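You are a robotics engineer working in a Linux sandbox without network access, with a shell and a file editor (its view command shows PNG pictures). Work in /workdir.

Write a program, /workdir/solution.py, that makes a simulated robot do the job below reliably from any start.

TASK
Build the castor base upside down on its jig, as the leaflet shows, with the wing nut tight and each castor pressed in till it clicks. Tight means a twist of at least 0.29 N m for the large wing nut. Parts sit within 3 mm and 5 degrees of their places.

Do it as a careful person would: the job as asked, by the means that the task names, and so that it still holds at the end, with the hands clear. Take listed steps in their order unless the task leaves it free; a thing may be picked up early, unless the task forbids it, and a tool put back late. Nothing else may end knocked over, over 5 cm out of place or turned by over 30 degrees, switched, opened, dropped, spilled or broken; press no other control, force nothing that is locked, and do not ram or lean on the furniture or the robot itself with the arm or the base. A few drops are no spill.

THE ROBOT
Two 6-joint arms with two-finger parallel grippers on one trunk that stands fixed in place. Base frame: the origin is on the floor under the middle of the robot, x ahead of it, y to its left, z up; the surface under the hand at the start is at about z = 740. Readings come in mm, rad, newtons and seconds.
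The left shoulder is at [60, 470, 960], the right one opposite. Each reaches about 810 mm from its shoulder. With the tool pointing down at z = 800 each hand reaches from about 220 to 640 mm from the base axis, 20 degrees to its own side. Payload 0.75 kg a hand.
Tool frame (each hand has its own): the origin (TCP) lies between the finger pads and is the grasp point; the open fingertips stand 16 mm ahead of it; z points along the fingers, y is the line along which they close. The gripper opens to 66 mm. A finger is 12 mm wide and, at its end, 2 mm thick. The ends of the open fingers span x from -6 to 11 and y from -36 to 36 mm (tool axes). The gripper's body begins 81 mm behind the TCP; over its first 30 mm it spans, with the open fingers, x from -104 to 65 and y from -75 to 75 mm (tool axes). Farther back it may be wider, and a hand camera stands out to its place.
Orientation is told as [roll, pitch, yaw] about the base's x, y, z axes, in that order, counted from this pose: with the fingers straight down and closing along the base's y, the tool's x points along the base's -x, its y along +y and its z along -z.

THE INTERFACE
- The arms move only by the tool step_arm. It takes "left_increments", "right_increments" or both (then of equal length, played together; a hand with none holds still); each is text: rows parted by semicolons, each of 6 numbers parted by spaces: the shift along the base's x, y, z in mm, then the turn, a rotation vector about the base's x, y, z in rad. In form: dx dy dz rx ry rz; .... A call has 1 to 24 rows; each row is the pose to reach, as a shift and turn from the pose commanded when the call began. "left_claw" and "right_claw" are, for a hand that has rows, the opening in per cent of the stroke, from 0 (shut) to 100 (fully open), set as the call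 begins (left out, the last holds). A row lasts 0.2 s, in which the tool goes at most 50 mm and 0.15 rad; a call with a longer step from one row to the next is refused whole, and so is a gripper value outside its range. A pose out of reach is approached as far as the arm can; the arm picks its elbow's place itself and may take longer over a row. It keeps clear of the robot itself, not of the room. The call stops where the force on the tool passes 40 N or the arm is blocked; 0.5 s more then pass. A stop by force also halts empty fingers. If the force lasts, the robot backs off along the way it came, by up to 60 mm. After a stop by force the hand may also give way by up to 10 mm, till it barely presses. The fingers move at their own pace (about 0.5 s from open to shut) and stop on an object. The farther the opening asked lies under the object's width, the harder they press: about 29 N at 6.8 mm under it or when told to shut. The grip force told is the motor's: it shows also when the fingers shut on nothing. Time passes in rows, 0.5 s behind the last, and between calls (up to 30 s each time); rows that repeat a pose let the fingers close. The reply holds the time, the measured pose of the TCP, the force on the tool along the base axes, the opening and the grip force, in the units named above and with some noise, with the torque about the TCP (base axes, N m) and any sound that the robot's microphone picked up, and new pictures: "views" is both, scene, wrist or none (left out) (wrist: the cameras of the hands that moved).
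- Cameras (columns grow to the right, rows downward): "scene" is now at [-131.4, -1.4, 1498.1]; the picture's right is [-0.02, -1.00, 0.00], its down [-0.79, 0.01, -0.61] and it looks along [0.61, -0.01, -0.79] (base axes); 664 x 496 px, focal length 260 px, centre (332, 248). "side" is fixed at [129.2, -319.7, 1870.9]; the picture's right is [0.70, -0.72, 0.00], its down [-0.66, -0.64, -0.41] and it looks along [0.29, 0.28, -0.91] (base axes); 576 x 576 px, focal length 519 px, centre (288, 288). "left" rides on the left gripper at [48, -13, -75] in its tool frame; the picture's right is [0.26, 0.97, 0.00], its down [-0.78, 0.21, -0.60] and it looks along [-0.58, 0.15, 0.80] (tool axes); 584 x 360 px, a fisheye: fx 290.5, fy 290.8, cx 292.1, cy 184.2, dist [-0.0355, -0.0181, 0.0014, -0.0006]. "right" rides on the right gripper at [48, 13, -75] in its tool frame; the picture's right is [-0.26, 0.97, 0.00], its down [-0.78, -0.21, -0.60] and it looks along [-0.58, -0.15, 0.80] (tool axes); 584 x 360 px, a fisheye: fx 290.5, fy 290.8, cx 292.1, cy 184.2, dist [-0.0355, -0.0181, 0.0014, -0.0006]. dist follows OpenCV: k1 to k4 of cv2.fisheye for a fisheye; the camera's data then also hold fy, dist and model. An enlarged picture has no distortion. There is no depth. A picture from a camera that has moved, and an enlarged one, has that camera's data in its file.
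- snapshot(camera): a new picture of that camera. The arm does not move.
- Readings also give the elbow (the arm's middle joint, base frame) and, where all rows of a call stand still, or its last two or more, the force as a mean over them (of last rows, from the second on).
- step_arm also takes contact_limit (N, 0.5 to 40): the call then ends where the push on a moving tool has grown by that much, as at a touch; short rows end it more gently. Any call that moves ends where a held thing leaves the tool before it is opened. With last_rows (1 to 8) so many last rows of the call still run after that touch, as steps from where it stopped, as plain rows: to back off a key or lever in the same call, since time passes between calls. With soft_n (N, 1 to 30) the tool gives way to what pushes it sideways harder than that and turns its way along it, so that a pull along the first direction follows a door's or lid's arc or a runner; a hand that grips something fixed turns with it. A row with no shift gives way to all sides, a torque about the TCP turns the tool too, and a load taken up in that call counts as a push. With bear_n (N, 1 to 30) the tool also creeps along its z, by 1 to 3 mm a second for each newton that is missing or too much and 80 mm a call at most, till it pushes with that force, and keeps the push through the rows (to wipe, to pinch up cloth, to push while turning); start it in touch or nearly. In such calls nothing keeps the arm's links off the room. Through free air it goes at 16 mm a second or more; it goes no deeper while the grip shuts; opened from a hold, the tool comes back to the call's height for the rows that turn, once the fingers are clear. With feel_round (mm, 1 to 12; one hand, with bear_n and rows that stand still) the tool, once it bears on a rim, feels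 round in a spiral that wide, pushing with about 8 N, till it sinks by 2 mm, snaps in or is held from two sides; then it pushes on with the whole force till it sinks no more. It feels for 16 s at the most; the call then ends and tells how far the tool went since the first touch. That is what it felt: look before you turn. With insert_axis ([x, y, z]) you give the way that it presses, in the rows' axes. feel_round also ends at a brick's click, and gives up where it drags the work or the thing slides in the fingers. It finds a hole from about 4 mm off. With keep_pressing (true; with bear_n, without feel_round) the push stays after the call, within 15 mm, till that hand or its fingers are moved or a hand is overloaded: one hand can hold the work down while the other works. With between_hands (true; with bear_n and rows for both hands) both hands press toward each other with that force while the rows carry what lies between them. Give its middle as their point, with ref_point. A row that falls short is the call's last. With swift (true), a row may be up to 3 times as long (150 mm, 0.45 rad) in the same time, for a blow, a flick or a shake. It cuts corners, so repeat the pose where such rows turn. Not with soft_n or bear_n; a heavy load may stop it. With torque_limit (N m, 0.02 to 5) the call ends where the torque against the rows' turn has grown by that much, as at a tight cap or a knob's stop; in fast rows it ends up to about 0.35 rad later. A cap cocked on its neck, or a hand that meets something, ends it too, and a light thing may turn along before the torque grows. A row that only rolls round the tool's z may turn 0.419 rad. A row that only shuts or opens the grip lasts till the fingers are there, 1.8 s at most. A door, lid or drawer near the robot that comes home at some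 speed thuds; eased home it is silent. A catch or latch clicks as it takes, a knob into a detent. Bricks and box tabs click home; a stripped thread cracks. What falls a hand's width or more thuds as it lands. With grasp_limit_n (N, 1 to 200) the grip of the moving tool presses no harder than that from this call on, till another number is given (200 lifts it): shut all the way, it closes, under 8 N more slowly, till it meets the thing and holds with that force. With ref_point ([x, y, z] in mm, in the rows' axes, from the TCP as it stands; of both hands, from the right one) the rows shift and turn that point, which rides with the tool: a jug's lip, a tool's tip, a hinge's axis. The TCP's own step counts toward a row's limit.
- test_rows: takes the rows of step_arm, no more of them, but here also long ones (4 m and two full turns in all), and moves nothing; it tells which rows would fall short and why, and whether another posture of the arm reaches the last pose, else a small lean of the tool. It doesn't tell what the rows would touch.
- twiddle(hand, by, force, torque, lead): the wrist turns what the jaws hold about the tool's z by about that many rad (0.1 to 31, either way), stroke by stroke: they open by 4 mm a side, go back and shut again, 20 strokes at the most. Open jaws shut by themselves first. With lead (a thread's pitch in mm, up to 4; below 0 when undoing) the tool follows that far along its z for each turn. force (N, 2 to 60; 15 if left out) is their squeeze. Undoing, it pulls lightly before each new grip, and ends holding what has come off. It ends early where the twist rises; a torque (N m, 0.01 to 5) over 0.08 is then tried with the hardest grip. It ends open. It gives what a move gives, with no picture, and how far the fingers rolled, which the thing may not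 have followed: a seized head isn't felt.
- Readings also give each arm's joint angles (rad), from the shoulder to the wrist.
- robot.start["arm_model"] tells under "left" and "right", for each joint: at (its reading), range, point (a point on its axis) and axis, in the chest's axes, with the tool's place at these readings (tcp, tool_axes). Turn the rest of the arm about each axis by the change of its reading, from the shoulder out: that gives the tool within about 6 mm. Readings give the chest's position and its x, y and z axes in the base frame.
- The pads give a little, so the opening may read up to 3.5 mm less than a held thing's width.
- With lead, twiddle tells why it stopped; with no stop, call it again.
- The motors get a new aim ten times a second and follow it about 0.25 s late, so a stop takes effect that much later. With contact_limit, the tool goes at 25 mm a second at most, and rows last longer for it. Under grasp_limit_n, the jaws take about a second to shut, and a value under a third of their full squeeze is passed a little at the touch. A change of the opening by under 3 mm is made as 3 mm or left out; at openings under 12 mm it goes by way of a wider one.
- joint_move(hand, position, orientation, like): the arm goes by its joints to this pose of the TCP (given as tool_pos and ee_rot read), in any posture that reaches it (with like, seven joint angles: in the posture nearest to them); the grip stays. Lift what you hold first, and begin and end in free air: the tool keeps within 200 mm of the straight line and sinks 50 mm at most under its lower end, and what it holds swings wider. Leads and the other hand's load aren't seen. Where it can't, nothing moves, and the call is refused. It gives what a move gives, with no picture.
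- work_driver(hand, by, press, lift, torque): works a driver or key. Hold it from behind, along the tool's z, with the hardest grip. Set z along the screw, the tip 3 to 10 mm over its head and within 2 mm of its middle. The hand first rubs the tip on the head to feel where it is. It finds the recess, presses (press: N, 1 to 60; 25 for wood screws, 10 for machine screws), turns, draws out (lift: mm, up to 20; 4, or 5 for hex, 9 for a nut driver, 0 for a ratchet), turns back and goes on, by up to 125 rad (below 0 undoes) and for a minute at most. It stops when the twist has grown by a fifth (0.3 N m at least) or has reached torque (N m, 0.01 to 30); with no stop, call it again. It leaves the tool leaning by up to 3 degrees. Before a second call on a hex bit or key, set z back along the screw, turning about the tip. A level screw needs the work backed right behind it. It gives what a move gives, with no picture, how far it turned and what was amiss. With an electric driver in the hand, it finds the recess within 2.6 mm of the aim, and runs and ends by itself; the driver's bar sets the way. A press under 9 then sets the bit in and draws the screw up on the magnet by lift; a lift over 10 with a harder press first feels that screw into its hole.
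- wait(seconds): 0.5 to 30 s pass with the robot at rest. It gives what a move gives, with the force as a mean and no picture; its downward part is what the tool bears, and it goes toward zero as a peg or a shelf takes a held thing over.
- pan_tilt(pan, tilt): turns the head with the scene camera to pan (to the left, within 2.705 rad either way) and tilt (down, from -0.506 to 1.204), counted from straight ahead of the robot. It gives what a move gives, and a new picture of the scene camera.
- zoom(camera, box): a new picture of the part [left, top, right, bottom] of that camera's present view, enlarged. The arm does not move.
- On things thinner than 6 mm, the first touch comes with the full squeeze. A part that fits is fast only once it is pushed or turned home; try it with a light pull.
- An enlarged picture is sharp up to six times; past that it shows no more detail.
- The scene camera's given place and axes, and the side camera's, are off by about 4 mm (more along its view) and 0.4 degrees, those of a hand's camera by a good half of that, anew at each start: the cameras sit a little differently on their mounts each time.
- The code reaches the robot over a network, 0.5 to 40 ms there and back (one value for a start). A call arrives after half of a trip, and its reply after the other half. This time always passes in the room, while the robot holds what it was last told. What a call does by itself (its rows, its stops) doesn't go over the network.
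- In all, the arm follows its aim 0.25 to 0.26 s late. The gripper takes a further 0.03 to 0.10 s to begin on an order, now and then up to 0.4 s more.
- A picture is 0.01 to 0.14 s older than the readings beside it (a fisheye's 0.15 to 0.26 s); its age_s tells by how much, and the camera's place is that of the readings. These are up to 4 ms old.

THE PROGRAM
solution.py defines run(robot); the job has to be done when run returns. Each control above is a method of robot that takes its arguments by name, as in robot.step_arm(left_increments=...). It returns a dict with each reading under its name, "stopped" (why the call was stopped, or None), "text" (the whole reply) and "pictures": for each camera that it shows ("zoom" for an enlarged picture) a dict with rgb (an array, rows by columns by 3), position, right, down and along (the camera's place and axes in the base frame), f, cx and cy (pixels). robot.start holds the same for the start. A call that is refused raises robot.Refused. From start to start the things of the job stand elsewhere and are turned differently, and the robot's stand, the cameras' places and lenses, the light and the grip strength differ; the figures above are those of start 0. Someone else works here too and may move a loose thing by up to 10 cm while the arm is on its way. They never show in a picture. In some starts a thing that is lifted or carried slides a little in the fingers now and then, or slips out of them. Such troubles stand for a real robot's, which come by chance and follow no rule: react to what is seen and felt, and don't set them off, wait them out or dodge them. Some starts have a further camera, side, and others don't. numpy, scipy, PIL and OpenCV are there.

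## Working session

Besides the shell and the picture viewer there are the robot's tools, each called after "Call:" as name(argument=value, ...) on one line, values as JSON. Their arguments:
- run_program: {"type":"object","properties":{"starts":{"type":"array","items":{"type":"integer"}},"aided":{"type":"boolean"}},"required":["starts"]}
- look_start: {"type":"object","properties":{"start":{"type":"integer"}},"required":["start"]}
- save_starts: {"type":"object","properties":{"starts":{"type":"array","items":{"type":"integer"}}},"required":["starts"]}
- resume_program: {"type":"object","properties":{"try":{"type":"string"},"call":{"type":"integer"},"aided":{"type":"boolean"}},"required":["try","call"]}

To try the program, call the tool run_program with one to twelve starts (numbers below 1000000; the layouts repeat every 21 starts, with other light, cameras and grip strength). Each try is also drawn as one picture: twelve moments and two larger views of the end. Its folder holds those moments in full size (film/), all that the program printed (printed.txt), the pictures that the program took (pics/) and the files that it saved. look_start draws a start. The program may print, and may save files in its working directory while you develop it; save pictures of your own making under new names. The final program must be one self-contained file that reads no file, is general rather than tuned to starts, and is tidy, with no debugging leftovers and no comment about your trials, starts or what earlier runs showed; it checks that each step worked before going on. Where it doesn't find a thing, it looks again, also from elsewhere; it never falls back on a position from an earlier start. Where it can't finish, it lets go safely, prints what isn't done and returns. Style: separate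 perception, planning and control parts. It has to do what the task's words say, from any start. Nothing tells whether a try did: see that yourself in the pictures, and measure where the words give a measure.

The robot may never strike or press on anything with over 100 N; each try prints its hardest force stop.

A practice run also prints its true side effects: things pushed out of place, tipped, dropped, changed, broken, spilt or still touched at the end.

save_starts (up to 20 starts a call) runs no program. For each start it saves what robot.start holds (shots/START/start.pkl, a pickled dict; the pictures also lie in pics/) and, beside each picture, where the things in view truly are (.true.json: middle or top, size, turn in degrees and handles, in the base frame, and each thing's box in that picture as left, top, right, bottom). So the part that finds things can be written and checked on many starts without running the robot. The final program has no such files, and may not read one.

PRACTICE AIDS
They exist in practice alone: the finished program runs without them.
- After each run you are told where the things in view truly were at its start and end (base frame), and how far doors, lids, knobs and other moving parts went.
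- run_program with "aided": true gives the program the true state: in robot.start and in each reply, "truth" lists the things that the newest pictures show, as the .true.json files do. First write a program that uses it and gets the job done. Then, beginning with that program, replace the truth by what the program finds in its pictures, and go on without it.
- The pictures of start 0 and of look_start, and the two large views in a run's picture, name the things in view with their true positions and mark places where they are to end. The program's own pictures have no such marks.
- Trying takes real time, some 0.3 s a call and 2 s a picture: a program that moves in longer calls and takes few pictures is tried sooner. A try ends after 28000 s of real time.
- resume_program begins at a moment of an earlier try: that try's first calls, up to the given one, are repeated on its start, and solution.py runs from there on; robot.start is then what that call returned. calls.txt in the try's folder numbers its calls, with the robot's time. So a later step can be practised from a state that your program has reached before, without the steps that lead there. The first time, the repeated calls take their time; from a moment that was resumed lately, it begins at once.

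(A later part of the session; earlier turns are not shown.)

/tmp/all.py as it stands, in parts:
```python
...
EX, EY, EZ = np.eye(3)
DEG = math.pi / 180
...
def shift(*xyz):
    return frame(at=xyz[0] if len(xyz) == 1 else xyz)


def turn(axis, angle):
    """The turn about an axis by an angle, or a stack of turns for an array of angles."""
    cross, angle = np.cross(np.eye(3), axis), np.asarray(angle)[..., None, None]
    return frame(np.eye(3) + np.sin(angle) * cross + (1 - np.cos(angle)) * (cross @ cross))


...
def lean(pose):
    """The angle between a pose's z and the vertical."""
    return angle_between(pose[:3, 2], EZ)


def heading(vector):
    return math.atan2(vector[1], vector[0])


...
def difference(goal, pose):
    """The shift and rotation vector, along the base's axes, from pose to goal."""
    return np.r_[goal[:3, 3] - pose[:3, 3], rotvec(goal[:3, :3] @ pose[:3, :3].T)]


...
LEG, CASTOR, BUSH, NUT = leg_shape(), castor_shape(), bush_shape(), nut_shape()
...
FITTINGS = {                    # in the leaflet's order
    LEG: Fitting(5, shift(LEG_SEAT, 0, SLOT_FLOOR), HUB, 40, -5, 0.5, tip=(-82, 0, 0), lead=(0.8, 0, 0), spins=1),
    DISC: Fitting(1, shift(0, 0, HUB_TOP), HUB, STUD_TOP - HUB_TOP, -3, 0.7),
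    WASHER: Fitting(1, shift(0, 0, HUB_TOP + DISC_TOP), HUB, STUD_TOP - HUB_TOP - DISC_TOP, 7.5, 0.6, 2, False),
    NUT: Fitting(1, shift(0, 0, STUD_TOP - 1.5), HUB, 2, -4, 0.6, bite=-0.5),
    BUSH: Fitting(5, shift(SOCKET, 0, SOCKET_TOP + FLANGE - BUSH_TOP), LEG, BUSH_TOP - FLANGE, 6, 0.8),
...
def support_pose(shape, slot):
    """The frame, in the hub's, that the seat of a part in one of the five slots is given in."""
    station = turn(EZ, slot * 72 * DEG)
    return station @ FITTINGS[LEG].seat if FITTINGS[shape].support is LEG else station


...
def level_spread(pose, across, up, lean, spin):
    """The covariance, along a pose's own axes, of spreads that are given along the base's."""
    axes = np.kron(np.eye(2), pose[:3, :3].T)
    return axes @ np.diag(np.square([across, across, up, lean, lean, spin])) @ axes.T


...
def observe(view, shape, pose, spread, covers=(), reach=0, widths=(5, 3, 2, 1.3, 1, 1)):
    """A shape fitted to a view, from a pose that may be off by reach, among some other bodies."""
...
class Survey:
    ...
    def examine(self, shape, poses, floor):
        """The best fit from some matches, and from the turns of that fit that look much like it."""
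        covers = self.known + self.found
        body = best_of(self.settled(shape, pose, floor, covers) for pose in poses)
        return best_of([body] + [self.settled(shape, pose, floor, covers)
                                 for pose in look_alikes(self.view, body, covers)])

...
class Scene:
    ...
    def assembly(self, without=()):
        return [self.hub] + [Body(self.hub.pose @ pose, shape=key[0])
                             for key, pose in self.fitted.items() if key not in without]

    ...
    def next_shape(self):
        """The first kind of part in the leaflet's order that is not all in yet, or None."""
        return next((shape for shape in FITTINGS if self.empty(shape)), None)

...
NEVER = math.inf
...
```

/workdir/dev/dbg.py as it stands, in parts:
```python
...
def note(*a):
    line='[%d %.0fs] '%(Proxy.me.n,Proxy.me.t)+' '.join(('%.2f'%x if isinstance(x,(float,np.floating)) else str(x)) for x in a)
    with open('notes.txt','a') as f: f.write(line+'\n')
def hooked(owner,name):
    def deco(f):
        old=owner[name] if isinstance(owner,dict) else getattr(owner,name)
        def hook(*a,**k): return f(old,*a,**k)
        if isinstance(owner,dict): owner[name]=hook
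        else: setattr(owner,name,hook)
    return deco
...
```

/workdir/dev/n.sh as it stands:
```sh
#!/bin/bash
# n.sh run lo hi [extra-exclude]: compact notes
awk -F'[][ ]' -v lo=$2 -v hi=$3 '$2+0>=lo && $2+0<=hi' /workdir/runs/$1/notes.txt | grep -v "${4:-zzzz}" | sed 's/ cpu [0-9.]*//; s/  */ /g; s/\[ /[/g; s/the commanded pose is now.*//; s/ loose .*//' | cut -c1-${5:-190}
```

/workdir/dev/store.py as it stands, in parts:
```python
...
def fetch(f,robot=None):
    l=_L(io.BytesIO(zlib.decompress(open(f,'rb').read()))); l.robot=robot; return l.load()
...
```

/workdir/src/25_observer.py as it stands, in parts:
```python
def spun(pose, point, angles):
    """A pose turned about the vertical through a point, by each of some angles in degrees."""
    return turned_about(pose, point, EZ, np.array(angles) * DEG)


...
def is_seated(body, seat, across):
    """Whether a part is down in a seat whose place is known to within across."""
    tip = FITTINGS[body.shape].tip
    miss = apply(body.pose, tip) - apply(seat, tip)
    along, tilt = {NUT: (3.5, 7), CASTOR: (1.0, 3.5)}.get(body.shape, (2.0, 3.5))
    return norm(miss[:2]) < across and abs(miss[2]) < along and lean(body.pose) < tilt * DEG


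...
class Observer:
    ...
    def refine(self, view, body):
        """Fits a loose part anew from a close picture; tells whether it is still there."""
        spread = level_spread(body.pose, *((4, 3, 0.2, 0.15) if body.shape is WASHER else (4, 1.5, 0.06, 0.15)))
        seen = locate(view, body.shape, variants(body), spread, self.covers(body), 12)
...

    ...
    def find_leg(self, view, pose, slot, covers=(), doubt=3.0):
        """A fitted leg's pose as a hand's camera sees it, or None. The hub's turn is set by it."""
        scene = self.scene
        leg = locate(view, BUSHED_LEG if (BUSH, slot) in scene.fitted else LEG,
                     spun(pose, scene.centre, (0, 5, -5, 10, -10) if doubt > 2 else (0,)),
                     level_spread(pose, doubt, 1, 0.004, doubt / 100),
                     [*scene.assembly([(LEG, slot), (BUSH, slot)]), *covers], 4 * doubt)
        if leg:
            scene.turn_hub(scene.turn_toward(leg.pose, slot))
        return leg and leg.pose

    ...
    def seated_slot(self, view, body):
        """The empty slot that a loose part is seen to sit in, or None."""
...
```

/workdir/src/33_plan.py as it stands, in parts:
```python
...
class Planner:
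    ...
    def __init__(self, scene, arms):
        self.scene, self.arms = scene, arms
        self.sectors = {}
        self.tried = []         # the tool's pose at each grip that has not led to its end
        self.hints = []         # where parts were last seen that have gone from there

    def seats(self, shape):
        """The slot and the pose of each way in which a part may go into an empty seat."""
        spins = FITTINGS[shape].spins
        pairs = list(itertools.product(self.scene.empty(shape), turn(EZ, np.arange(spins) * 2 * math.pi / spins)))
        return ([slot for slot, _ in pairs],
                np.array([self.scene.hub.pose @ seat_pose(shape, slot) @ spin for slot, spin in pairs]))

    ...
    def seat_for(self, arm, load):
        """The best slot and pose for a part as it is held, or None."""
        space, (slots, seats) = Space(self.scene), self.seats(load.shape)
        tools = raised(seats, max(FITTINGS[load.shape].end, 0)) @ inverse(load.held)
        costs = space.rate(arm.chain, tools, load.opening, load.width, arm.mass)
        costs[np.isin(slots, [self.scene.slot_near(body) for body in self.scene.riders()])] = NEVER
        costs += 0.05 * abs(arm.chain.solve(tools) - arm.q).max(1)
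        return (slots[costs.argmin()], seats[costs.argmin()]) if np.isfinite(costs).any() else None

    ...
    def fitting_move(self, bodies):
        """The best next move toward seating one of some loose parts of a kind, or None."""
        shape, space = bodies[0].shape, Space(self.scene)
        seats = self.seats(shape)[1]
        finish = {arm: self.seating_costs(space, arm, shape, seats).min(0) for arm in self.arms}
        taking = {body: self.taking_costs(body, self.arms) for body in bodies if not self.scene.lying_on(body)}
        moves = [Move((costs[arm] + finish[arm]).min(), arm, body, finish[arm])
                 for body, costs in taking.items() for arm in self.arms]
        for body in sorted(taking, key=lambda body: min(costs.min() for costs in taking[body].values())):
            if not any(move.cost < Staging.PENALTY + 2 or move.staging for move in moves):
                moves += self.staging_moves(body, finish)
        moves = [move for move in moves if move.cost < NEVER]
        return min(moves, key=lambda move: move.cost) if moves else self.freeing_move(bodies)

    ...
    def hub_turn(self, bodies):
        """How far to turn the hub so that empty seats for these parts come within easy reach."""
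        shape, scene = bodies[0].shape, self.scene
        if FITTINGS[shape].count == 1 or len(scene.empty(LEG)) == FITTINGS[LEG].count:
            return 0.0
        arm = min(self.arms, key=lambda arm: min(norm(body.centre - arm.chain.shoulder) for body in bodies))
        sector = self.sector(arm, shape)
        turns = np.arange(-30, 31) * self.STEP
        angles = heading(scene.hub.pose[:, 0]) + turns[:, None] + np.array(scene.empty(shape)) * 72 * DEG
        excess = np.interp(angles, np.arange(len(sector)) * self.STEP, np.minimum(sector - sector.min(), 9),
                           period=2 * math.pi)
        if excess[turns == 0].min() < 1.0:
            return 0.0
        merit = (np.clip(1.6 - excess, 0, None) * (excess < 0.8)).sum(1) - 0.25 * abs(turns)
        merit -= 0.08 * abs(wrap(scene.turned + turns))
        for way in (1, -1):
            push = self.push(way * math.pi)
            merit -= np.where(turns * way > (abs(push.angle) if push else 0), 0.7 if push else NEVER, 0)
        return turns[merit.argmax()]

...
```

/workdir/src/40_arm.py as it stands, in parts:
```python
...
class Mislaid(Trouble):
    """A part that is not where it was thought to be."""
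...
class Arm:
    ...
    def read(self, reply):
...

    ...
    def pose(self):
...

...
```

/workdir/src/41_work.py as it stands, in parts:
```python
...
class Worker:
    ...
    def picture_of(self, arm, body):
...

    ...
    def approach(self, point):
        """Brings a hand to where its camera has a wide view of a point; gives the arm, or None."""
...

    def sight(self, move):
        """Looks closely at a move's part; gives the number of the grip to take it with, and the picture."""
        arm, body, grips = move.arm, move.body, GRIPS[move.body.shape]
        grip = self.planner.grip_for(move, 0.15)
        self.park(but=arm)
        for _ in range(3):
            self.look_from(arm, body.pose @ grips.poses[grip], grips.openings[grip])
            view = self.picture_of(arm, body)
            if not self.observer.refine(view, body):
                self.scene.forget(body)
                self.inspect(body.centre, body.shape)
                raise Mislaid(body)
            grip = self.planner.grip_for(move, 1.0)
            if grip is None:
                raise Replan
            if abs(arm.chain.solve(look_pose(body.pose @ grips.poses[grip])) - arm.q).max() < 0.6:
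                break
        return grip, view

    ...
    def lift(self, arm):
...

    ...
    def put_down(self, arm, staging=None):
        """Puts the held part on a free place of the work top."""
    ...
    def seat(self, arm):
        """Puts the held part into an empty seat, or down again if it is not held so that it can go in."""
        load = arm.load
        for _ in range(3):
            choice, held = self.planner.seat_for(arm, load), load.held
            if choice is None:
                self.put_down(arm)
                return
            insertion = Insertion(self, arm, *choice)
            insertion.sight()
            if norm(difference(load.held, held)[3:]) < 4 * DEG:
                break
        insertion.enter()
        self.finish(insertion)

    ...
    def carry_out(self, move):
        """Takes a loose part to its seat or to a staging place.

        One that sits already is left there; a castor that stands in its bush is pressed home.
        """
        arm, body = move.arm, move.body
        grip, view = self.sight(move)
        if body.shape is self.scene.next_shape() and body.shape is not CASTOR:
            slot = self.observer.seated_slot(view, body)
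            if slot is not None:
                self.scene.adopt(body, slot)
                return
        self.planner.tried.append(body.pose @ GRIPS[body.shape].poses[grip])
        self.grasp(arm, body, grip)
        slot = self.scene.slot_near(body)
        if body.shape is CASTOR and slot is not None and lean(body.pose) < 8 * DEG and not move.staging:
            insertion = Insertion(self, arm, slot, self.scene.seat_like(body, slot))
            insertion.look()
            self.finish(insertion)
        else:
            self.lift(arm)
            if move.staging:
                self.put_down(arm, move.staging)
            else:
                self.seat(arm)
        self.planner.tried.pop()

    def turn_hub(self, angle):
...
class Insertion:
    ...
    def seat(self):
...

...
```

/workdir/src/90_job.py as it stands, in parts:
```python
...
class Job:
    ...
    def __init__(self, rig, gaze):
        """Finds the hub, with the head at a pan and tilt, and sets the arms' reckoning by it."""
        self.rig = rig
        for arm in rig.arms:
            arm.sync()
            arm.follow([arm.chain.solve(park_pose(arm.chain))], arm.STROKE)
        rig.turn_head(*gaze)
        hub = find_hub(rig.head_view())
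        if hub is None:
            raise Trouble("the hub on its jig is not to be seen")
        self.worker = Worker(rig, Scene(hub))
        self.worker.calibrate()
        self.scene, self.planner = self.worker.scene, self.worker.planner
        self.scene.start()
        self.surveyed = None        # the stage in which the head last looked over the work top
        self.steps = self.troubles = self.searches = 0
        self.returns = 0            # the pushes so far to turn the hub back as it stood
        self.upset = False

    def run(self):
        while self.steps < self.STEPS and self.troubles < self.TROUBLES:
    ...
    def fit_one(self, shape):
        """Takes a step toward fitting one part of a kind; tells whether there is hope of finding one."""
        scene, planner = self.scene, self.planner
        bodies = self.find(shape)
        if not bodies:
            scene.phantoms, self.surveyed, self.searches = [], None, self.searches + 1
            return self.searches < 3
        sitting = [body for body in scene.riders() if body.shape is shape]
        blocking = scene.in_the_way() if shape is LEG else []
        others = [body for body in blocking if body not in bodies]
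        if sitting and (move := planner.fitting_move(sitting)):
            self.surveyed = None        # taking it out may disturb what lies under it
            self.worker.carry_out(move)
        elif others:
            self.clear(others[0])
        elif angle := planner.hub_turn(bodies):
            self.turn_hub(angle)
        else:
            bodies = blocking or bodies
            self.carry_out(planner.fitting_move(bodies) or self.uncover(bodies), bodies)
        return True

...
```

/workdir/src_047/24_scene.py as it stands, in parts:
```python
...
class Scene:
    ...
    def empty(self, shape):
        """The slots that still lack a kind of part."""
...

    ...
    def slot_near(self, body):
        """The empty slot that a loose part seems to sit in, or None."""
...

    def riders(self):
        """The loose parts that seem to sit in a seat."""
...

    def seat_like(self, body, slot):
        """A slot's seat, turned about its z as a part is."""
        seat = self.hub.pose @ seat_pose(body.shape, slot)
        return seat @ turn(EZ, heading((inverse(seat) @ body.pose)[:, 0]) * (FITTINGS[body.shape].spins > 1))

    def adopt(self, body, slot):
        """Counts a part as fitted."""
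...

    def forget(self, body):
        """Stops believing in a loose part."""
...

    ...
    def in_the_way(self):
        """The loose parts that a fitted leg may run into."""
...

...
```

View /workdir/viz/a.png

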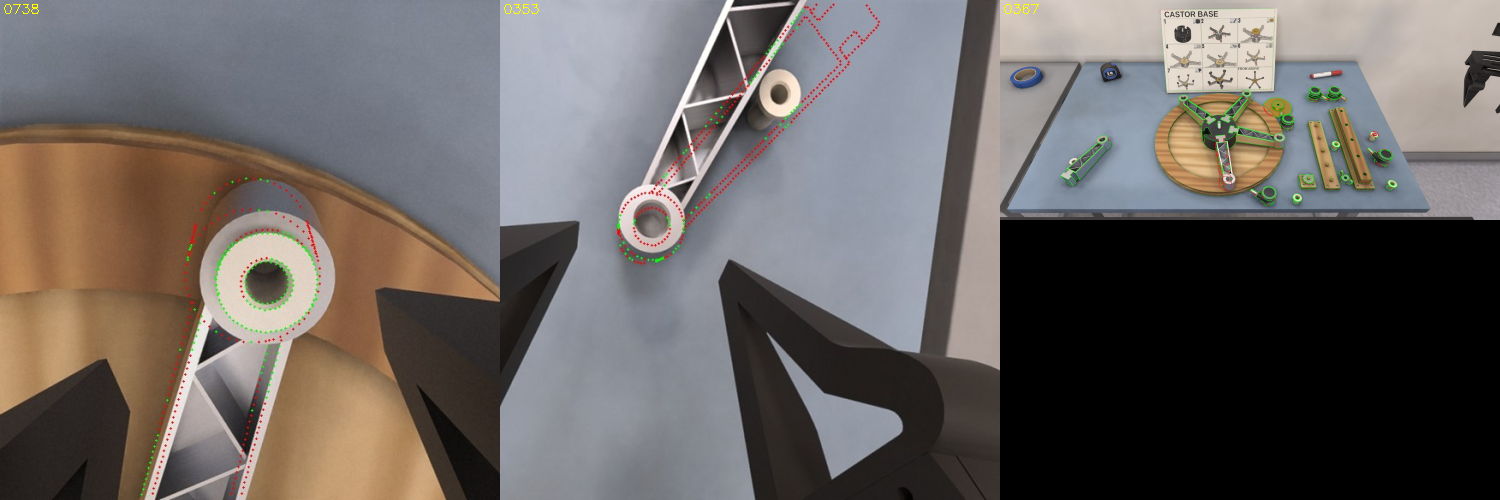

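```bash
cd /workdir; for s in 33 35 58; do echo == $s; grep -a "TROUBLE\|STOP\|LOST\|REFUSED" runs/048_start$s/notes.txt | cut -c1-230;  awk '/MOVE/{n=0;s=0} /look miss/{n++} / slide/{s++} /FITTED/{printf "%s:%d/%d ",$4,n,s}' runs/048_start$s/notes.txt; echo; done; cat > /tmp/a.py <<'E'
exec(open('/workdir/dev/lib.py').read())
class R: pass
o,view,a=fetch('/workdir/runs/048_start36/o/0738_seated_slot.pkl',R()); body=a[0]; sc=o.scene
sup=sc.hub.pose@support_pose(BUSH,0); seat=sup@FITTINGS[BUSH].seat
print(body.pose[:3,3]-seat[:3,3])
for name,p in(('as is',sup),('shifted',shift((body.pose[:3,3]-seat[:3,3])*[1,1,0])@sup)):
  for reach,w in((0,(5,3,2,1.3,1,1)),(12,(8,5,3,2,1.3,1,1))):
    b=observe(view,LEG,p,level_spread(p,3,1,.004,.03),[*sc.assembly([(LEG,0)]),body],reach,w); print(name,reach,round(b.support,2),b.seen,difference(b.pose,sup)*U)
print(view.f,view.size)
E
OMP_NUM_THREADS=1 python3 /tmp/a.py
```

```text
== 33
[212 260s] STOP stopped in row 4 (left hand): the held thing left the tool; the commanded pose is now the measured one
[212 260s] TROUBLE Stopped the left arm stopped: stopped in row 4 (left hand): the held thing left the tool; the commanded pose is now the measured one ['fit_one', 'carry_out', '_', 'carry_out', 'seat', 'sight', 'travel', 'follow'
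[261 311s] TROUBLE Replan  ['fit_one', 'carry_out', '_', 'carry_out', 'seat', 'finish']
[273 324s]     find_load leg LOST s0.00 n0 d[0. 0. 0. 0. 0. 0.]  cpu 0.3
[275 326s]     find_load leg LOST s0.00 n0 d[0. 0. 0. 0. 0. 0.]  cpu 0.3
[277 328s]     find_load leg LOST s0.00 n0 d[0. 0. 0. 0. 0. 0.]  cpu 0.3
[277 328s] TROUBLE Trouble the leg and its seat are not both to be seen ['fit_one', '_', 'carry_out', 'seat', 'sight']
[282 336s]     find_load leg LOST s0.00 n0 d[0. 0. 0. 0. 0. 0.]  cpu 0.2
[325 378s]     find_load leg LOST s0.00 n0 d[0. 0. 0. 0. 0. 0.]  cpu 0.3
[581 679s] STOP stopped in row 13 (right hand): the held thing left the tool; the commanded pose is now the measured one
[1038 1190s]     find_load castor LOST s0.00 n0 d[0. 0. 0. 0. 0. 0.]  cpu 0.3
leg:5/0 leg:4/0 leg:9/1 leg:4/0 leg:3/0 clamp:3/0 washer:4/0 wing:4/0 bush:3/0 bush:3/0 bush:3/0 bush:3/0 bush:4/0 castor:3/0 castor:4/0 castor:4/0 castor:4/0 castor:3/0 
== 35
[441 502s] TROUBLE Replan  ['fit_one', 'carry_out', '_', 'carry_out', 'seat', 'finish']
[836 952s] TROUBLE Replan  ['fit_one', 'carry_out', '_', 'carry_out', 'sight']
leg:12/2 leg:5/0 leg:3/0 leg:5/0 leg:5/1 clamp:5/0 washer:3/0 wing:0/0 bush:3/0 bush:3/0 bush:3/0 bush:5/0 bush:3/0 castor:3/0 castor:5/0 castor:5/0 castor:3/0 castor:4/0 
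== 58
[159 193s] TROUBLE Trouble the left arm has no free way to where it is needed ['fit_one', 'carry_out', '_', 'carry_out', 'seat', 'enter', 'align', 'travel']
[323 367s] TROUBLE Replan  ['fit_one', 'carry_out', '_', 'carry_out', 'seat', 'finish']
[394 440s]     refine leg LOST s0.00 n0 d[0. 0. 0. 0. 0. 0.]  cpu 0.2
[396 444s] TROUBLE Mislaid the leg is not where it was ['fit_one', 'carry_out', '_', 'carry_out', 'sight']
[473 529s]     find_load castor LOST s0.00 n0 d[0. 0. 0. 0. 0. 0.]  cpu 0.3
[623 687s] STOP stopped in row 9 (right hand): the held thing left the tool; the commanded pose is now the measured one
[631 699s] STOP stopped in row 13 (right hand): the held thing left the tool; the commanded pose is now the measured one
[650 726s] STOP stopped in row 13 (right hand): the held thing left the tool; the commanded pose is now the measured one
leg:4/0 leg:5/0 leg:0/0 leg:5/0 leg:5/0 clamp:5/1 washer:3/0 wing:5/0 bush:4/0 bush:3/0 bush:3/0 bush:3/0 bush:4/0 castor:3/0 castor:5/0 castor:3/0 castor:3/0 castor:4/0 
[-3.229 -0.168  0.953]
as is 0 0.3 234 [ 0.491  0.503 -2.476 -0.057 -0.142 -0.229]
as is 12 0.48 230 [-2.508 -2.927 -0.18  -0.136  0.069 -1.096]
shifted 0 0.81 223 [-1.702 -0.586  0.923  0.024  0.096 -1.629]
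shifted 12 0.81 223 [-1.701 -0.586  0.923  0.024  0.095 -1.629]
750.8 [584 584]
```

```bash
cd /workdir; dev/n.sh 048_start33 236 345 "sync" 170; echo; dev/n.sh 048_start58 148 185 sync 170
```

```text
[237 285s] grasp 21 tilt 34 q [0.62 0.44 2.23 1.44 0.47 -2.19] miss [0.4 -0.3 1.3 -0.3 -0.2 -0.1] width 33.8 of 34.6 F [-0.9 2. 2.7]
[238 286s] lift [0.9 -2. 33. -0.5 0.2 0.6] res 6.58
[242 292s] find_load leg s0.78 n253 d[0. 0.3 -0.5 0.1 -0.1 -0.4] 
[242 292s] find_support hub s0.79 n306 d[-1. -0.8 0.3 0.1 -0. 0.2] 
[242 292s] look miss [6.9 51.7 50.7] rot [0.8 -0.4 -1.2] F [-0.7 -0.7 -3.2] w 33.8 m 105
[250 298s] find_load leg s0.76 n248 d[-0.2 0. -0.1 -0.1 -0.1 -0. ] 
[250 298s] find_support hub s0.73 n116 d[-0.1 -0.2 0.2 -0.1 -0. -0. ] 
[250 298s] look miss [-0.2 -0.5 44.6] rot [-0.2 0.3 -0.1] F [-1.1 -0.1 -2.1] w 33.8 m 127
[252 300s] find_load leg s0.76 n247 d[0.1 -0.2 -0.6 -0.2 -0.7 0.2] 
[252 300s] find_support hub s0.75 n96 d[0.7 -0.1 -0.1 0. 0. 0. ] 
[252 300s] look miss [0. -1.6 38. ] rot [-1. -1. 0.4] F [-2.9 3.5 6.3] w 33.8 m 139
[252 300s] slide
[254 302s] find_load leg s0.77 n239 d[0.6 -0.5 -1.4 -0.6 -1.6 0.2] 
[254 302s] find_support hub s0.71 n76 d[0.5 -0. 0.2 -0.1 -0. 0. ] 
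[254 302s] look miss [-0.2 -1.6 37.6] rot [-1. -1.8 0.3] F [-2.6 -0.6 -1.6] w 33.8 m 143
[254 302s] slide
[256 305s] find_load leg s0.77 n238 d[0.6 -0.5 -1.4 -0.6 -1.5 0.2] 
[256 305s] find_support hub s0.71 n82 d[-1.7 0.5 1.7 -0.4 0.2 -0. ] 
[256 305s] look miss [1.1 -2. 35.5] rot [-0.6 -1.7 0.7] F [-1.2 -0.6 0. ] w 33.8 m 147
[257 307s] release [384. -48.2 764.5] off [-0.4 -5.9 17.8 -1.4 -0.9 0.7] tilt 32 q [1.08 0.96 0.92 -0.46 0.9 1.05] F [-15.4 20.3 23.8]
[261 311s] find_released leg s0.66 n370 d[-2.8 -5.5 5.5 0.7 -1. 3.8] 
[261 311s] seated_slot hub s0.68 n629 d[0.1 -0.2 0.6 0.1 -0. 2.1] None
[261 311s] TROUBLE Replan ['fit_one', 'carry_out', '_', 'carry_out', 'seat', 'finish']
[261 311s] MOVE left leg [381. -53.8 790. ] cost 1.7 
[263 313s] refine leg s0.68 n375 d[1.9 -0.2 1.7 -0.9 -2.6 0.2] 
[263 313s] seated_slot None
[270 320s] grasp 21 tilt 39 q [1.13 0.97 0.99 -0.69 0.86 1.31] miss [0.3 1.1 -0.4 0.7 0.4 0.3] width 33.8 of 34.6 F [0.8 -2.1 -0.9]
[271 322s] lift [1.7 -0.3 36.4 0.4 -0.9 -0.4] res 1.35
[273 324s] find_load leg LOST s0.00 n0 d[0. 0. 0. 0. 0. 0.] 
[273 324s] find_support hub s0.77 n288 d[-0.2 0.1 0.1 -0.1 -0.1 -0.5] 
[273 324s] look miss [4.4 49. 47.8] rot [0.7 -0.1 0.2] F [1.4 -3.3 -0.4] w 33.8 m 105
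[275 326s] find_load leg LOST s0.00 n0 d[0. 0. 0. 0. 0. 0.] 
[275 326s] find_support hub s0.72 n355 d[-0. -0.2 -0.2 -0. 0.1 0.1] 
[275 326s] look miss [5.2 48.5 77.8] rot [-0. -0.2 0.2] F [0.7 0.4 -5.3] w 33.8 m 61
[277 328s] find_load leg LOST s0.00 n0 d[0. 0. 0. 0. 0. 0.] 
[277 328s] find_support hub s0.78 n111 d[0.4 0.1 0.3 0. -0. 0. ] 
[277 328s] look miss [-2.7 0.9 48.2] rot [0.7 0.3 0.2] F [-4.2 7.7 -0.9] w 33.8 m 119
[277 328s] TROUBLE Trouble the leg and its seat are not both to be seen ['fit_one', '_', 'carry_out', 'seat', 'sight']
[282 336s] find_load leg LOST s0.00 n0 d[0. 0. 0. 0. 0. 0.] 
[285 339s] release [558. 368. 740.] off [-0.7 -2.1 -2.7 -0.5 0.1 -0.1] tilt 36 q [0.07 0.95 1.14 0.58 1.4 -2.22] F [-2.9 0. 1.7]
[289 344s] find_released leg s0.78 n398 d[0.4 -1.6 0.3 -0.3 -0.7 -0.8] 
[303 349s] overview turned 165.2 fitted 2 missing {}
[303 349s] MOVE left leg [558.2 366.5 760.3] cost 1.3 
[307 359s] refine leg s0.78 n369 d[-0.9 0.2 0.1 0.7 1. 0.1] 
[307 359s] seated_slot None
[314 366s] grasp 21 tilt 35 q [0.07 0.94 1.16 0.56 1.38 -2.22] miss [-1. -0.7 0.1 0. 0.4 -0.2] width 33.8 of 34.6 F [0.4 0.5 0.1]
[315 367s] lift [-0.8 -2.2 32.6 -0.9 0.5 0.1] res 2.65
[319 372s] find_load leg s0.79 n252 d[0.1 0.5 -0.2 -0.4 -0.3 -0. ] 
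[319 372s] find_support hub s0.80 n329 d[-0.2 0.7 -0.2 -0.1 -0. 0.2] 
[319 372s] look miss [47.3 8.8 58.5] rot [-1. 0. -0.] F [-6.9 4.5 -1.8] w 33.8 m 89
[325 378s] find_load leg LOST s0.00 n0 d[0. 0. 0. 0. 0. 0.] 
[325 378s] find_support hub s0.75 n138 d[0.3 0.3 0.4 -0. -0. 0. ] 
[325 378s] look miss [-0.1 -0.1 43.3] rot [0.2 0.1 0.1] F [-1.4 0.7 -1.7] w 33.8 m 128
[327 380s] find_load leg s0.71 n248 d[-0.7 -3.4 -2.7 -3.8 1.1 -0. ] 
[327 380s] find_support hub s0.77 n137 d[-0.1 -0. 0. -0. -0. 0. ] 
[327 380s] look miss [1.2 -4.5 42.3] rot [-4.5 0.6 -0. ] F [-0.4 0.5 7.1] w 33.8 m 132
[327 380s] slide
[329 382s] find_load leg s0.80 n237 d[1.5 -5.6 -9.3 -11.6 -1.6 -0.5] 
[329 382s] find_support hub s0.72 n109 d[0.4 -0.6 -0.1 0.1 0.1 0. ] 
[329 382s] look miss [5.5 -0.8 43.9] rot [-11.9 -2.3 -0.1] F [8.1 -6.6 -2.6] w 33.8 m 147
[332 385s] find_load leg s0.79 n229 d[0.1 -0.1 -0.1 -0. -0.1 0. ] 
[332 385s] find_support hub s0.71 n328 d[-0.1 -0.3 0.3 -0.1 0.1 -0.6] 
[332 385s] look miss [-18. 68.8 54.9] rot [0.3 -0.4 0.8] F [7.5 -5.8 -3.1] w 33.8 m 155
[340 391s] find_load leg s0.77 n229 d[-0. -0.1 -0.3 -0.3 0. -0. ] 
[340 391s] find_support hub s0.73 n138 d[0.6 -0.3 -0.1 0.1 -0.1 0. ] 
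[340 391s] look miss [-0.9 0.1 43.1] rot [-0. 0.2 -0.1] F [-1. 1. -2.8] w 33.8 m 156

[152 186s] find_load leg s0.80 n279 d[-0. -0. -0. -0. 0.1 0. ] 
[152 186s] find_support hub s0.65 n277 d[0. -0.2 0.1 -0.1 0.1 -0.1] 
[152 186s] look miss [0.3 0.3 43.8] rot [0.2 0.4 0.2] F [-1.1 1.1 -1.9] w 32.1 m 160
[154 188s] find_load leg s0.81 n281 d[2.3 -2.1 -2.9 -4.2 -5.6 0.6] 
[154 188s] find_support hub s0.62 n271 d[-0.4 -0.3 -0.2 0.2 0.1 -0.1] 
[154 188s] look miss [2.5 -0.6 42.3] rot [-4.7 -5.9 0.7] F [-3.2 3.3 6.1] w 32.1 m 149
[154 188s] slide
[156 190s] find_load leg s0.79 n289 d[3.9 -3. -4.2 -6.2 -8.4 0.3] 
[156 190s] find_support hub s0.58 n352 d[0.1 0. 0.4 0. -0. 0.2] 
[156 190s] look miss [4.2 -3.3 44.8] rot [-6.9 -8.8 0.2] F [4.9 -5.5 -2.6] w 32.1 m 138
[159 193s] find_load leg s0.80 n282 d[-0.1 -0.1 -0. -0.3 0.1 -0. ] 
[159 193s] find_support hub s0.61 n566 d[-0. -0.2 -0.1 -0.1 0.1 -0.1] 
[159 193s] look miss [-33.6 11.3 48.1] rot [0.3 0.6 -0.1] F [-4.9 5.3 -1.8] w 32.1 m 87
[159 193s] TROUBLE Trouble the left arm has no free way to where it is needed ['fit_one', 'carry_out', '_', 'carry_out', 'seat', 'enter', 'align', 'travel']
[166 202s] find_load leg s0.81 n281 d[-0. -0. 0. 0.1 0.1 0. ] 
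[169 205s] release [558. 354. 740.] off [0.8 1.1 0.6 0.2 0.1 -0.3] tilt 11 q [0.34 0.89 1.14 -0.17 1.18 -1.03] F [0. 1. 7.7]
[173 208s] find_released leg s0.82 n332 d[0.6 0.9 1.7 -0. 0.1 -0.3] 
```

```bash
cd /workdir; cp -r src src_048; cat > /tmp/e.py <<'E'
import sys; sys.path.insert(0,'/workdir/dev'); from sub import sub
sub('25_observer.py',
('''spun(pose, scene.centre, (0, 5, -5, 10, -10) if doubt > 2 else (0,)),''',
 '''spun(pose, scene.centre, (0, 1.2, -1.2, 5, -5, 10, -10) if doubt > 2 else (0,)),'''),
('''{NUT: (3.5, 7), CASTOR: (1.0, 3.5)}''','''{NUT: (3.5, 7), BUSH: (3.0, 3.5), CASTOR: (1.0, 3.5)}'''))
sub('24_scene.py',
('''    def seat_like(self, body, slot):
''','''    def vacant(self, shape, moving=()):
        """The empty slots for a kind of part in which none seems to sit, but for some that are to be moved."""
        taken = [self.slot_near(body) for body in self.riders() if body.shape is shape and body not in moving]
        return [slot for slot in self.empty(shape) if slot not in taken] or self.empty(shape)

    def seat_like(self, body, slot):
'''))
sub('33_plan.py',
('''    def seats(self, shape):
        """The slot and the pose of each way in which a part may go into an empty seat."""
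        spins = FITTINGS[shape].spins
        pairs = list(itertools.product(self.scene.empty(shape), turn(EZ, np.arange(spins) * 2 * math.pi / spins)))
''','''    def seats(self, shape, moving=()):
        """The slot and the pose of each way in which a part may go into a vacant seat."""
        spins, slots = FITTINGS[shape].spins, self.scene.vacant(shape, moving)
        pairs = list(itertools.product(slots, turn(EZ, np.arange(spins) * 2 * math.pi / spins)))
'''),
('''        costs[np.isin(slots, [self.scene.slot_near(body) for body in self.scene.riders()])] = NEVER
''',''),
('''        seats = self.seats(shape)[1]
''','''        seats = self.seats(shape, bodies)[1]
'''),
('''so that empty seats for these parts''','''so that vacant seats for these parts'''),
('''        angles = heading(scene.hub.pose[:, 0]) + turns[:, None] + np.array(scene.empty(shape)) * 72 * DEG
''','''        angles = heading(scene.hub.pose[:, 0]) + turns[:, None] + np.array(scene.vacant(shape, bodies)) * 72 * DEG
'''),
('''the tool's pose at each grip that has not led to its end''','''the tool's pose at each grip that has not led to a seat'''))
sub('41_work.py',
('''    def sight(self, move):
''','''    def examine(self, body):
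        """Looks closely at a part that lies in a seat where no hand can take it. If it sits, it counts as fitted."""
        arm = self.approach(body.centre)
        view = arm and self.picture_of(arm, body)
        if not (view and self.observer.refine(view, body)):
            self.scene.forget(body)
            raise Mislaid(body)
        slot = self.observer.seated_slot(view, body)
        if slot is not None:
            self.scene.adopt(body, slot)

    def sight(self, move):
'''),
('''                self.put_down(arm)
                return
            insertion''','''                self.put_down(arm)
                raise Replan
            insertion'''),
('''        if body.shape is CASTOR and slot is not None and lean(body.pose) < 8 * DEG and not move.staging:
''','''        if move.staging:
            self.lift(arm)
            self.put_down(arm, move.staging)
            return
        if body.shape is CASTOR and slot is not None and lean(body.pose) < 8 * DEG:
'''),
('''            self.lift(arm)
            if move.staging:
                self.put_down(arm, move.staging)
            else:
                self.seat(arm)
''','''            self.lift(arm)
            self.seat(arm)
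'''))
sub('90_job.py',
('''        blocking = scene.in_the_way() if shape is LEG else []
        others = [body for body in blocking if body not in bodies]
''','''        unexamined = [body for body in sitting if body not in self.examined]
        blocking = scene.in_the_way() if shape is LEG else scene.riders()
        others = [body for body in blocking if body not in bodies]
        bodies = [body for body in bodies if body not in sitting] or bodies
'''),
('''        elif others:
''','''        elif unexamined:
            self.examined.append(unexamined[0])
            self.worker.examine(unexamined[0])
        elif others:
'''),
('''            bodies = blocking or bodies
''','''            bodies = [body for body in bodies if body in blocking] or bodies
'''),
('''        self.upset = False

    def run''','''        self.examined = []          # the parts in a seat that have had their close look
        self.upset = False

    def run'''))
E
python3 /tmp/e.py; sed -n '/def carry_out(self, move):/,/tried.pop/p' src/41_work.py; dev/all.sh 0 1 3 7 10 11 2>&1 | tail; cat > /tmp/a.py <<'E'
exec(open('/workdir/dev/lib.py').read())
class R: pass
o,view,a=fetch('/workdir/runs/048_start36/o/0738_seated_slot.pkl',R()); print(o.seated_slot(view,a[0]))
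j=fetch('/workdir/runs/048_start36/st/0805.pkl',R()); sc=j.scene; P=j.planner
bs=[b for b in sc.loose if b.shape is BUSH and b not in sc.riders()]
print(sc.vacant(BUSH),sc.vacant(BUSH,sc.riders()),P.hub_turn(bs)/DEG,P.hub_turn(sc.riders())/DEG,P.fitting_move(sc.riders()))
E
OMP_NUM_THREADS=1 python3 /tmp/a.py
```

```text
    def carry_out(self, move):
        """Takes a loose part to its seat or to a staging place.

        One that sits already is left there; a castor that stands in its bush is pressed home.
        """
        arm, body = move.arm, move.body
        grip, view = self.sight(move)
        if body.shape is self.scene.next_shape() and body.shape is not CASTOR:
            slot = self.observer.seated_slot(view, body)
            if slot is not None:
                self.scene.adopt(body, slot)
                return
        self.planner.tried.append(body.pose @ GRIPS[body.shape].poses[grip])
        self.grasp(arm, body, grip)
        slot = self.scene.slot_near(body)
        if move.staging:
            self.lift(arm)
            self.put_down(arm, move.staging)
            return
        if body.shape is CASTOR and slot is not None and lean(body.pose) < 8 * DEG:
            insertion = Insertion(self, arm, slot, self.scene.seat_like(body, slot))
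            insertion.look()
            self.finish(insertion)
        else:
            self.lift(arm)
            self.seat(arm)
        self.planner.tried.pop()
0 ok t 865 cpu 36 calls 545 pics 125 stage 5 turns 8 tuck 0 {'bush': 1.05, 'leg': 0.95, 'cast': 0.99, 'clam': 1.16, 'wash': 0.83, 'wing': 1.14}
1 ok t 864 cpu 39 calls 556 pics 129 stage 7 turns 6 tuck 0 {'bush': 0.93, 'leg': 0.76, 'cast': 1.06, 'clam': 1.2, 'wash': 0.94, 'wing': 1.17}
3 ok t 915 cpu 35 calls 569 pics 128 stage 6 turns 8 tuck 2 {'cast': 1.59, 'leg': 0.93, 'clam': 1.16, 'wash': 0.82, 'wing': 1.05, 'bush': 0.73}
7 ok t 811 cpu 29 calls 512 pics 120 stage 4 turns 6 tuck 0 {'bush': 0.97, 'leg': 0.91, 'cast': 1.18, 'clam': 1.29, 'wash': 0.94, 'wing': 1.17}
10 ok t 852 cpu 30 calls 527 pics 123 stage 5 turns 6 tuck 0 {'bush': 0.64, 'leg': 0.93, 'clam': 1.24, 'wash': 1.0, 'wing': 1.06, 'cast': 1.04}
11 ok t 983 cpu 49 calls 618 pics 138 stage 10 turns 6 tuck 1 {'bush': 0.87, 'leg': 0.94, 'cast': 1.01, 'clam': 1.51, 'wash': 1.12, 'wing': 1.02}
0
[1, 2] [0, 1, 2] -114.0 0.0 None
```

```bash
cd /workdir; cat > /tmp/e.py <<'E'
import sys; sys.path.insert(0,'/workdir/dev'); from sub import sub
sub('41_work.py',
('''        slot = self.observer.seated_slot(view, body)
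        if slot is not None:
            self.scene.adopt(body, slot)

    def sight''','''        self.sits_already(view, body)

    def sits_already(self, view, body):
        """Counts a loose part as fitted if a picture shows it so; but not a castor, which has to click."""
        due = body.shape is self.scene.next_shape() and body.shape is not CASTOR
        slot = self.observer.seated_slot(view, body) if due else None
        if slot is not None:
            self.scene.adopt(body, slot)
        return slot is not None

    def sight'''),
('''        if body.shape is self.scene.next_shape() and body.shape is not CASTOR:
            slot = self.observer.seated_slot(view, body)
            if slot is not None:
                self.scene.adopt(body, slot)
                return
''','''        if self.sits_already(view, body):
            return
'''),
('''        slot = self.scene.slot_near(body)
        if move.staging:
            self.lift(arm)
            self.put_down(arm, move.staging)
            return
''','''        if move.staging:
            self.lift(arm)
            self.put_down(arm, move.staging)
            return
        slot = self.scene.slot_near(body)
'''))
E
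python3 /tmp/e.py; cat > dev/exp_rider.py <<'E'
BLIND=[0]
@hooked(Observer,'seated_slot')
def _(old,o,view,body):
    r=old(o,view,body)
    if r is not None and body.shape is BUSH and len(o.scene.empty(BUSH)) in(5,1) and BLIND[0]!=len(o.scene.empty(BUSH)):
        BLIND[0]=len(o.scene.empty(BUSH)); note('BLINDED'); return None
    return r
@hooked(Worker,'examine')
def _(old,w,b): note('EXAMINE',b.shape.name,b.centre); old(w,b)
E
dev/all.sh 0 2>&1 | tail -3; dev/mk.sh "$(cat dev/exp_rider.py)" "Job.TROUBLES=10; Job.STEPS=75"; awk 'length>120{print FILENAME": "FNR": "length}' src/*.py; for s in 33 35 58; do ls runs/048_start$s/st | wc -l; done
```

```text
0 ok t 865 cpu 38 calls 545 pics 125 stage 5 turns 8 tuck 0 {'bush': 1.05, 'leg': 0.95, 'cast': 0.99, 'clam': 1.16, 'wash': 0.83, 'wing': 1.14}
built
44
38
46
```

Call:
run_program(starts=[57,38,40,41])

```text
start 57: the program ran to its end; ended at 1249 s after 1070 calls; force stops 0; side effects: none; picture: runs/049_start57/film.png
truly, at the start (base frame, mm): stool leg middle [341.0, 237.0, 760.0], turned 28.0 degrees; castor bush middle [267.0, -207.0, 752.0], turned -6.0 degrees; stool leg middle [679.0, 289.0, 760.0], turned 102.0 degrees; castor bush middle [486.0, 108.0, 764.0], turned 17.0 degrees; stool leg middle [429.0, 424.0, 760.0], turned 93.0 degrees; castor bush middle [312.0, -491.0, 752.0], turned -47.0 degrees; stool leg middle [310.0, 498.0, 760.0], turned 79.0 degrees; castor bush middle [576.0, -87.0, 764.0], turned 68.0 degrees; stool leg middle [556.0, 347.0, 760.0], turned -78.0 degrees; castor bush middle [460.0, -364.0, 752.0], turned -34.0 degrees; clamp disc middle [656.0, -201.0, 748.0], turned -80.0 degrees; clamp washer middle [330.0, -250.0, 763.0], turned -90.0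 degrees; stool castor middle [288.0, -109.0, 761.0], turned -37.0 degrees; stool castor middle [689.0, -428.0, 761.0], turned 122.0 degrees; stool castor middle [582.0, -220.0, 761.0], turned -88.0 degrees; stool castor middle [690.0, -357.0, 761.0], turned 130.0 degrees
truly, at the end (base frame, mm): stool leg middle [541.0, 130.0, 782.0], turned 70.0 degrees; castor bush middle [340.0, 127.0, 790.0], turned -93.0 degrees; stool leg middle [398.0, -55.0, 782.0], turned -146.0 degrees; castor bush middle [553.0, -173.0, 790.0], turned -14.0 degrees; stool leg middle [622.0, 11.0, 782.0], turned -2.0 degrees; castor bush middle [338.0, -94.0, 790.0], turned 173.0 degrees; stool leg middle [534.0, -103.0, 782.0], turned -74.0 degrees; castor bush middle [566.0, 198.0, 790.0], turned -84.0 degrees; stool leg middle [399.0, 86.0, 782.0], turned 145.0 degrees; castor bush middle [694.0, 7.0, 790.0], turned 111.0 degrees; clamp disc middle [499.0, 15.0, 810.0], turned 86.0 degrees; clamp washer middle [499.0, 15.0, 819.0], turned -72.0 degrees; stool castor middle [333.0, -81.0, 810.0], turned 110.0 degrees; stool castor middle [542.0, -180.0, 810.0], turned -148.0 degrees; stool castor middle [326.0, 127.0, 810.0], turned 177.0 degrees; stool castor middle [685.0, 18.0, 810.0], turned 132.0 degrees
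The castor base is built.

start 38: the program ran to its end; ended at 1318 s after 1143 calls; force stops 0; side effects: none; picture: runs/049_start38/film.png
truly, at the start (base frame, mm): stool leg middle [318.0, 367.0, 760.0], turned 95.0 degrees; castor bush middle [459.0, -315.0, 752.0], turned 64.0 degrees; stool leg middle [387.0, 270.0, 760.0], turned 90.0 degrees; castor bush middle [280.0, -418.0, 752.0], turned 133.0 degrees; stool leg middle [509.0, 288.0, 760.0], turned 98.0 degrees; castor bush middle [506.0, -374.0, 752.0], turned -57.0 degrees; stool leg middle [346.0, 130.0, 760.0], turned -176.0 degrees; castor bush middle [604.0, -177.0, 764.0], turned 2.0 degrees; stool leg middle [647.0, 256.0, 760.0], turned -45.0 degrees; castor bush middle [403.0, -474.0, 752.0], turned -165.0 degrees; clamp disc middle [698.0, -399.0, 748.0], turned 66.0 degrees; clamp washer middle [330.0, -350.0, 763.0], turned -90.0 degrees; stool castor middle [471.0, -584.0, 761.0], turned -144.0 degrees; stool castor middle [372.0, -288.0, 761.0], turned 53.0 degrees; stool castor middle [647.0, -463.0, 761.0], turned -163.0 degrees; stool castor middle [664.0, -600.0, 761.0], turned -88.0 degrees
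truly, at the end (base frame, mm): stool leg middle [541.0, -200.0, 782.0], turned -70.0 degrees; castor bush middle [566.0, -268.0, 790.0], turned 50.0 degrees; stool leg middle [541.0, 32.0, 782.0], turned 70.0 degrees; castor bush middle [340.0, -195.0, 790.0], turned 86.0 degrees; stool leg middle [403.0, -10.0, 782.0], turned 142.0 degrees; castor bush middle [695.0, -89.0, 790.0], turned 28.0 degrees; stool leg middle [623.0, -87.0, 782.0], turned -2.0 degrees; castor bush middle [565.0, 100.0, 790.0], turned 160.0 degrees; stool leg middle [400.0, -155.0, 782.0], turned -146.0 degrees; castor bush middle [345.0, 34.0, 790.0], turned -10.0 degrees; clamp disc middle [500.0, -84.0, 810.0], turned -148.0 degrees; clamp washer middle [501.0, -84.0, 819.0], turned -105.0 degrees; stool castor middle [564.0, 86.0, 810.0], turned -94.0 degrees; stool castor middle [709.0, -92.0, 810.0], turned -15.0 degrees; stool castor middle [555.0, -276.0, 810.0], turned -143.0 degrees; stool castor middle [344.0, 48.0, 810.0], turned 96.0 degrees
Trying again: the left arm stopped: stopped in row 4 (left hand): the held thing left the tool; the commanded pose is now the measured one.
Trying again: the fingers did not close on the bush as planned.
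The castor base is built.

start 40: the program ran to its end; ended at 1304 s after 1124 calls; force stops 0; side effects: none; picture: runs/049_start40/film.png
truly, at the start (base frame, mm): stool leg middle [294.0, 294.0, 760.0], turned 97.0 degrees; castor bush middle [268.0, -29.0, 752.0], turned 19.0 degrees; stool leg middle [361.0, 306.0, 760.0], turned 93.0 degrees; castor bush middle [385.0, -365.0, 752.0], turned 123.0 degrees; stool leg middle [449.0, 314.0, 760.0], turned 89.0 degrees; castor bush middle [284.0, -309.0, 752.0], turned 13.0 degrees; stool leg middle [547.0, 365.0, 760.0], turned 89.0 degrees; castor bush middle [405.0, -512.0, 752.0], turned -81.0 degrees; stool leg middle [638.0, 251.0, 760.0], turned -70.0 degrees; castor bush middle [380.0, -67.0, 764.0], turned -179.0 degrees; clamp disc middle [655.0, -260.0, 748.0], turned 167.0 degrees; clamp washer middle [330.0, -250.0, 763.0], turned -90.0 degrees; stool castor middle [284.0, -415.0, 761.0], turned -17.0 degrees; stool castor middle [614.0, -512.0, 761.0], turned -125.0 degrees; stool castor middle [427.0, -328.0, 759.0], turned 98.0 degrees; stool castor middle [318.0, -201.0, 761.0], turned -126.0 degrees
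truly, at the end (base frame, mm): stool leg middle [623.0, 18.0, 782.0], turned 2.0 degrees; castor bush middle [565.0, -168.0, 790.0], turned 160.0 degrees; stool leg middle [536.0, 133.0, 782.0], turned 74.0 degrees; castor bush middle [339.0, 126.0, 790.0], turned -87.0 degrees; stool leg middle [399.0, 85.0, 782.0], turned 146.0 degrees; castor bush middle [340.0, -96.0, 790.0], turned 94.0 degrees; stool leg middle [541.0, -100.0, 782.0], turned -70.0 degrees; castor bush middle [556.0, 203.0, 790.0], turned -76.0 degrees; stool leg middle [400.0, -55.0, 782.0], turned -146.0 degrees; castor bush middle [695.0, 20.0, 790.0], turned -49.0 degrees; clamp disc middle [500.0, 16.0, 810.0], turned -13.0 degrees; clamp washer middle [500.0, 15.0, 819.0], turned 162.0 degrees; stool castor middle [700.0, 7.0, 810.0], turned -72.0 degrees; stool castor middle [327.0, 120.0, 810.0], turned -154.0 degrees; stool castor middle [552.0, 216.0, 810.0], turned 105.0 degrees; stool castor middle [553.0, -162.0, 810.0], turned 157.0 degrees
Trying again: the left arm stopped: stopped in row 4 (left hand): the held thing left the tool; the commanded pose is now the measured one.
Trying again: the left arm stopped: stopped in row 1 (left hand): the held thing left the tool; the commanded pose is now the measured one.
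The castor base is built.

start 41: the program ran to its end; ended at 1263 s after 1074 calls; force stops 0; side effects: none; picture: runs/049_start41/film.png
truly, at the start (base frame, mm): stool leg middle [301.0, 152.0, 760.0], turned 82.0 degrees; castor bush middle [396.0, -57.0, 764.0], turned 11.0 degrees; stool leg middle [387.0, 263.0, 760.0], turned 89.0 degrees; castor bush middle [308.0, -221.0, 752.0], turned -170.0 degrees; stool leg middle [455.0, 311.0, 760.0], turned 85.0 degrees; castor bush middle [316.0, -554.0, 752.0], turned 105.0 degrees; stool leg middle [536.0, 245.0, 760.0], turned 91.0 degrees; castor bush middle [418.0, 6.0, 764.0], turned 43.0 degrees; stool leg middle [720.0, 250.0, 760.0], turned 109.0 degrees; castor bush middle [410.0, -180.0, 764.0], turned 29.0 degrees; clamp disc middle [661.0, -590.0, 748.0], turned 109.0 degrees; clamp washer middle [330.0, -350.0, 763.0], turned -90.0 degrees; stool castor middle [510.0, -456.0, 761.0], turned -61.0 degrees; stool castor middle [302.0, -409.0, 761.0], turned -108.0 degrees; stool castor middle [450.0, -360.0, 761.0], turned -107.0 degrees; stool castor middle [608.0, -360.0, 761.0], turned -96.0 degrees
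truly, at the end (base frame, mm): stool leg middle [538.0, -201.0, 782.0], turned -72.0 degrees; castor bush middle [695.0, -95.0, 790.0], turned -124.0 degrees; stool leg middle [623.0, -90.0, 782.0], turned -4.0 degrees; castor bush middle [560.0, -270.0, 790.0], turned -98.0 degrees; stool leg middle [544.0, 31.0, 782.0], turned 68.0 degrees; castor bush middle [350.0, 39.0, 790.0], turned 87.0 degrees; stool leg middle [405.0, -7.0, 782.0], turned 140.0 degrees; castor bush middle [337.0, -189.0, 790.0], turned 29.0 degrees; stool leg middle [398.0, -151.0, 782.0], turned -148.0 degrees; castor bush middle [571.0, 98.0, 790.0], turned -112.0 degrees; clamp disc middle [500.0, -84.0, 810.0], turned -108.0 degrees; clamp washer middle [501.0, -84.0, 819.0], turned 152.0 degrees; stool castor middle [690.0, -82.0, 810.0], turned 114.0 degrees; stool castor middle [348.0, 53.0, 810.0], turned 93.0 degrees; stool castor middle [338.0, -204.0, 810.0], turned -86.0 degrees; stool castor middle [547.0, -275.0, 810.0], turned -161.0 degrees
Trying again: the leg and its seat are not both to be seen.
Trying again: the left arm stopped: stopped in row 4 (left hand): the held thing left the tool; the commanded pose is now the measured one.
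The castor base is built.
```

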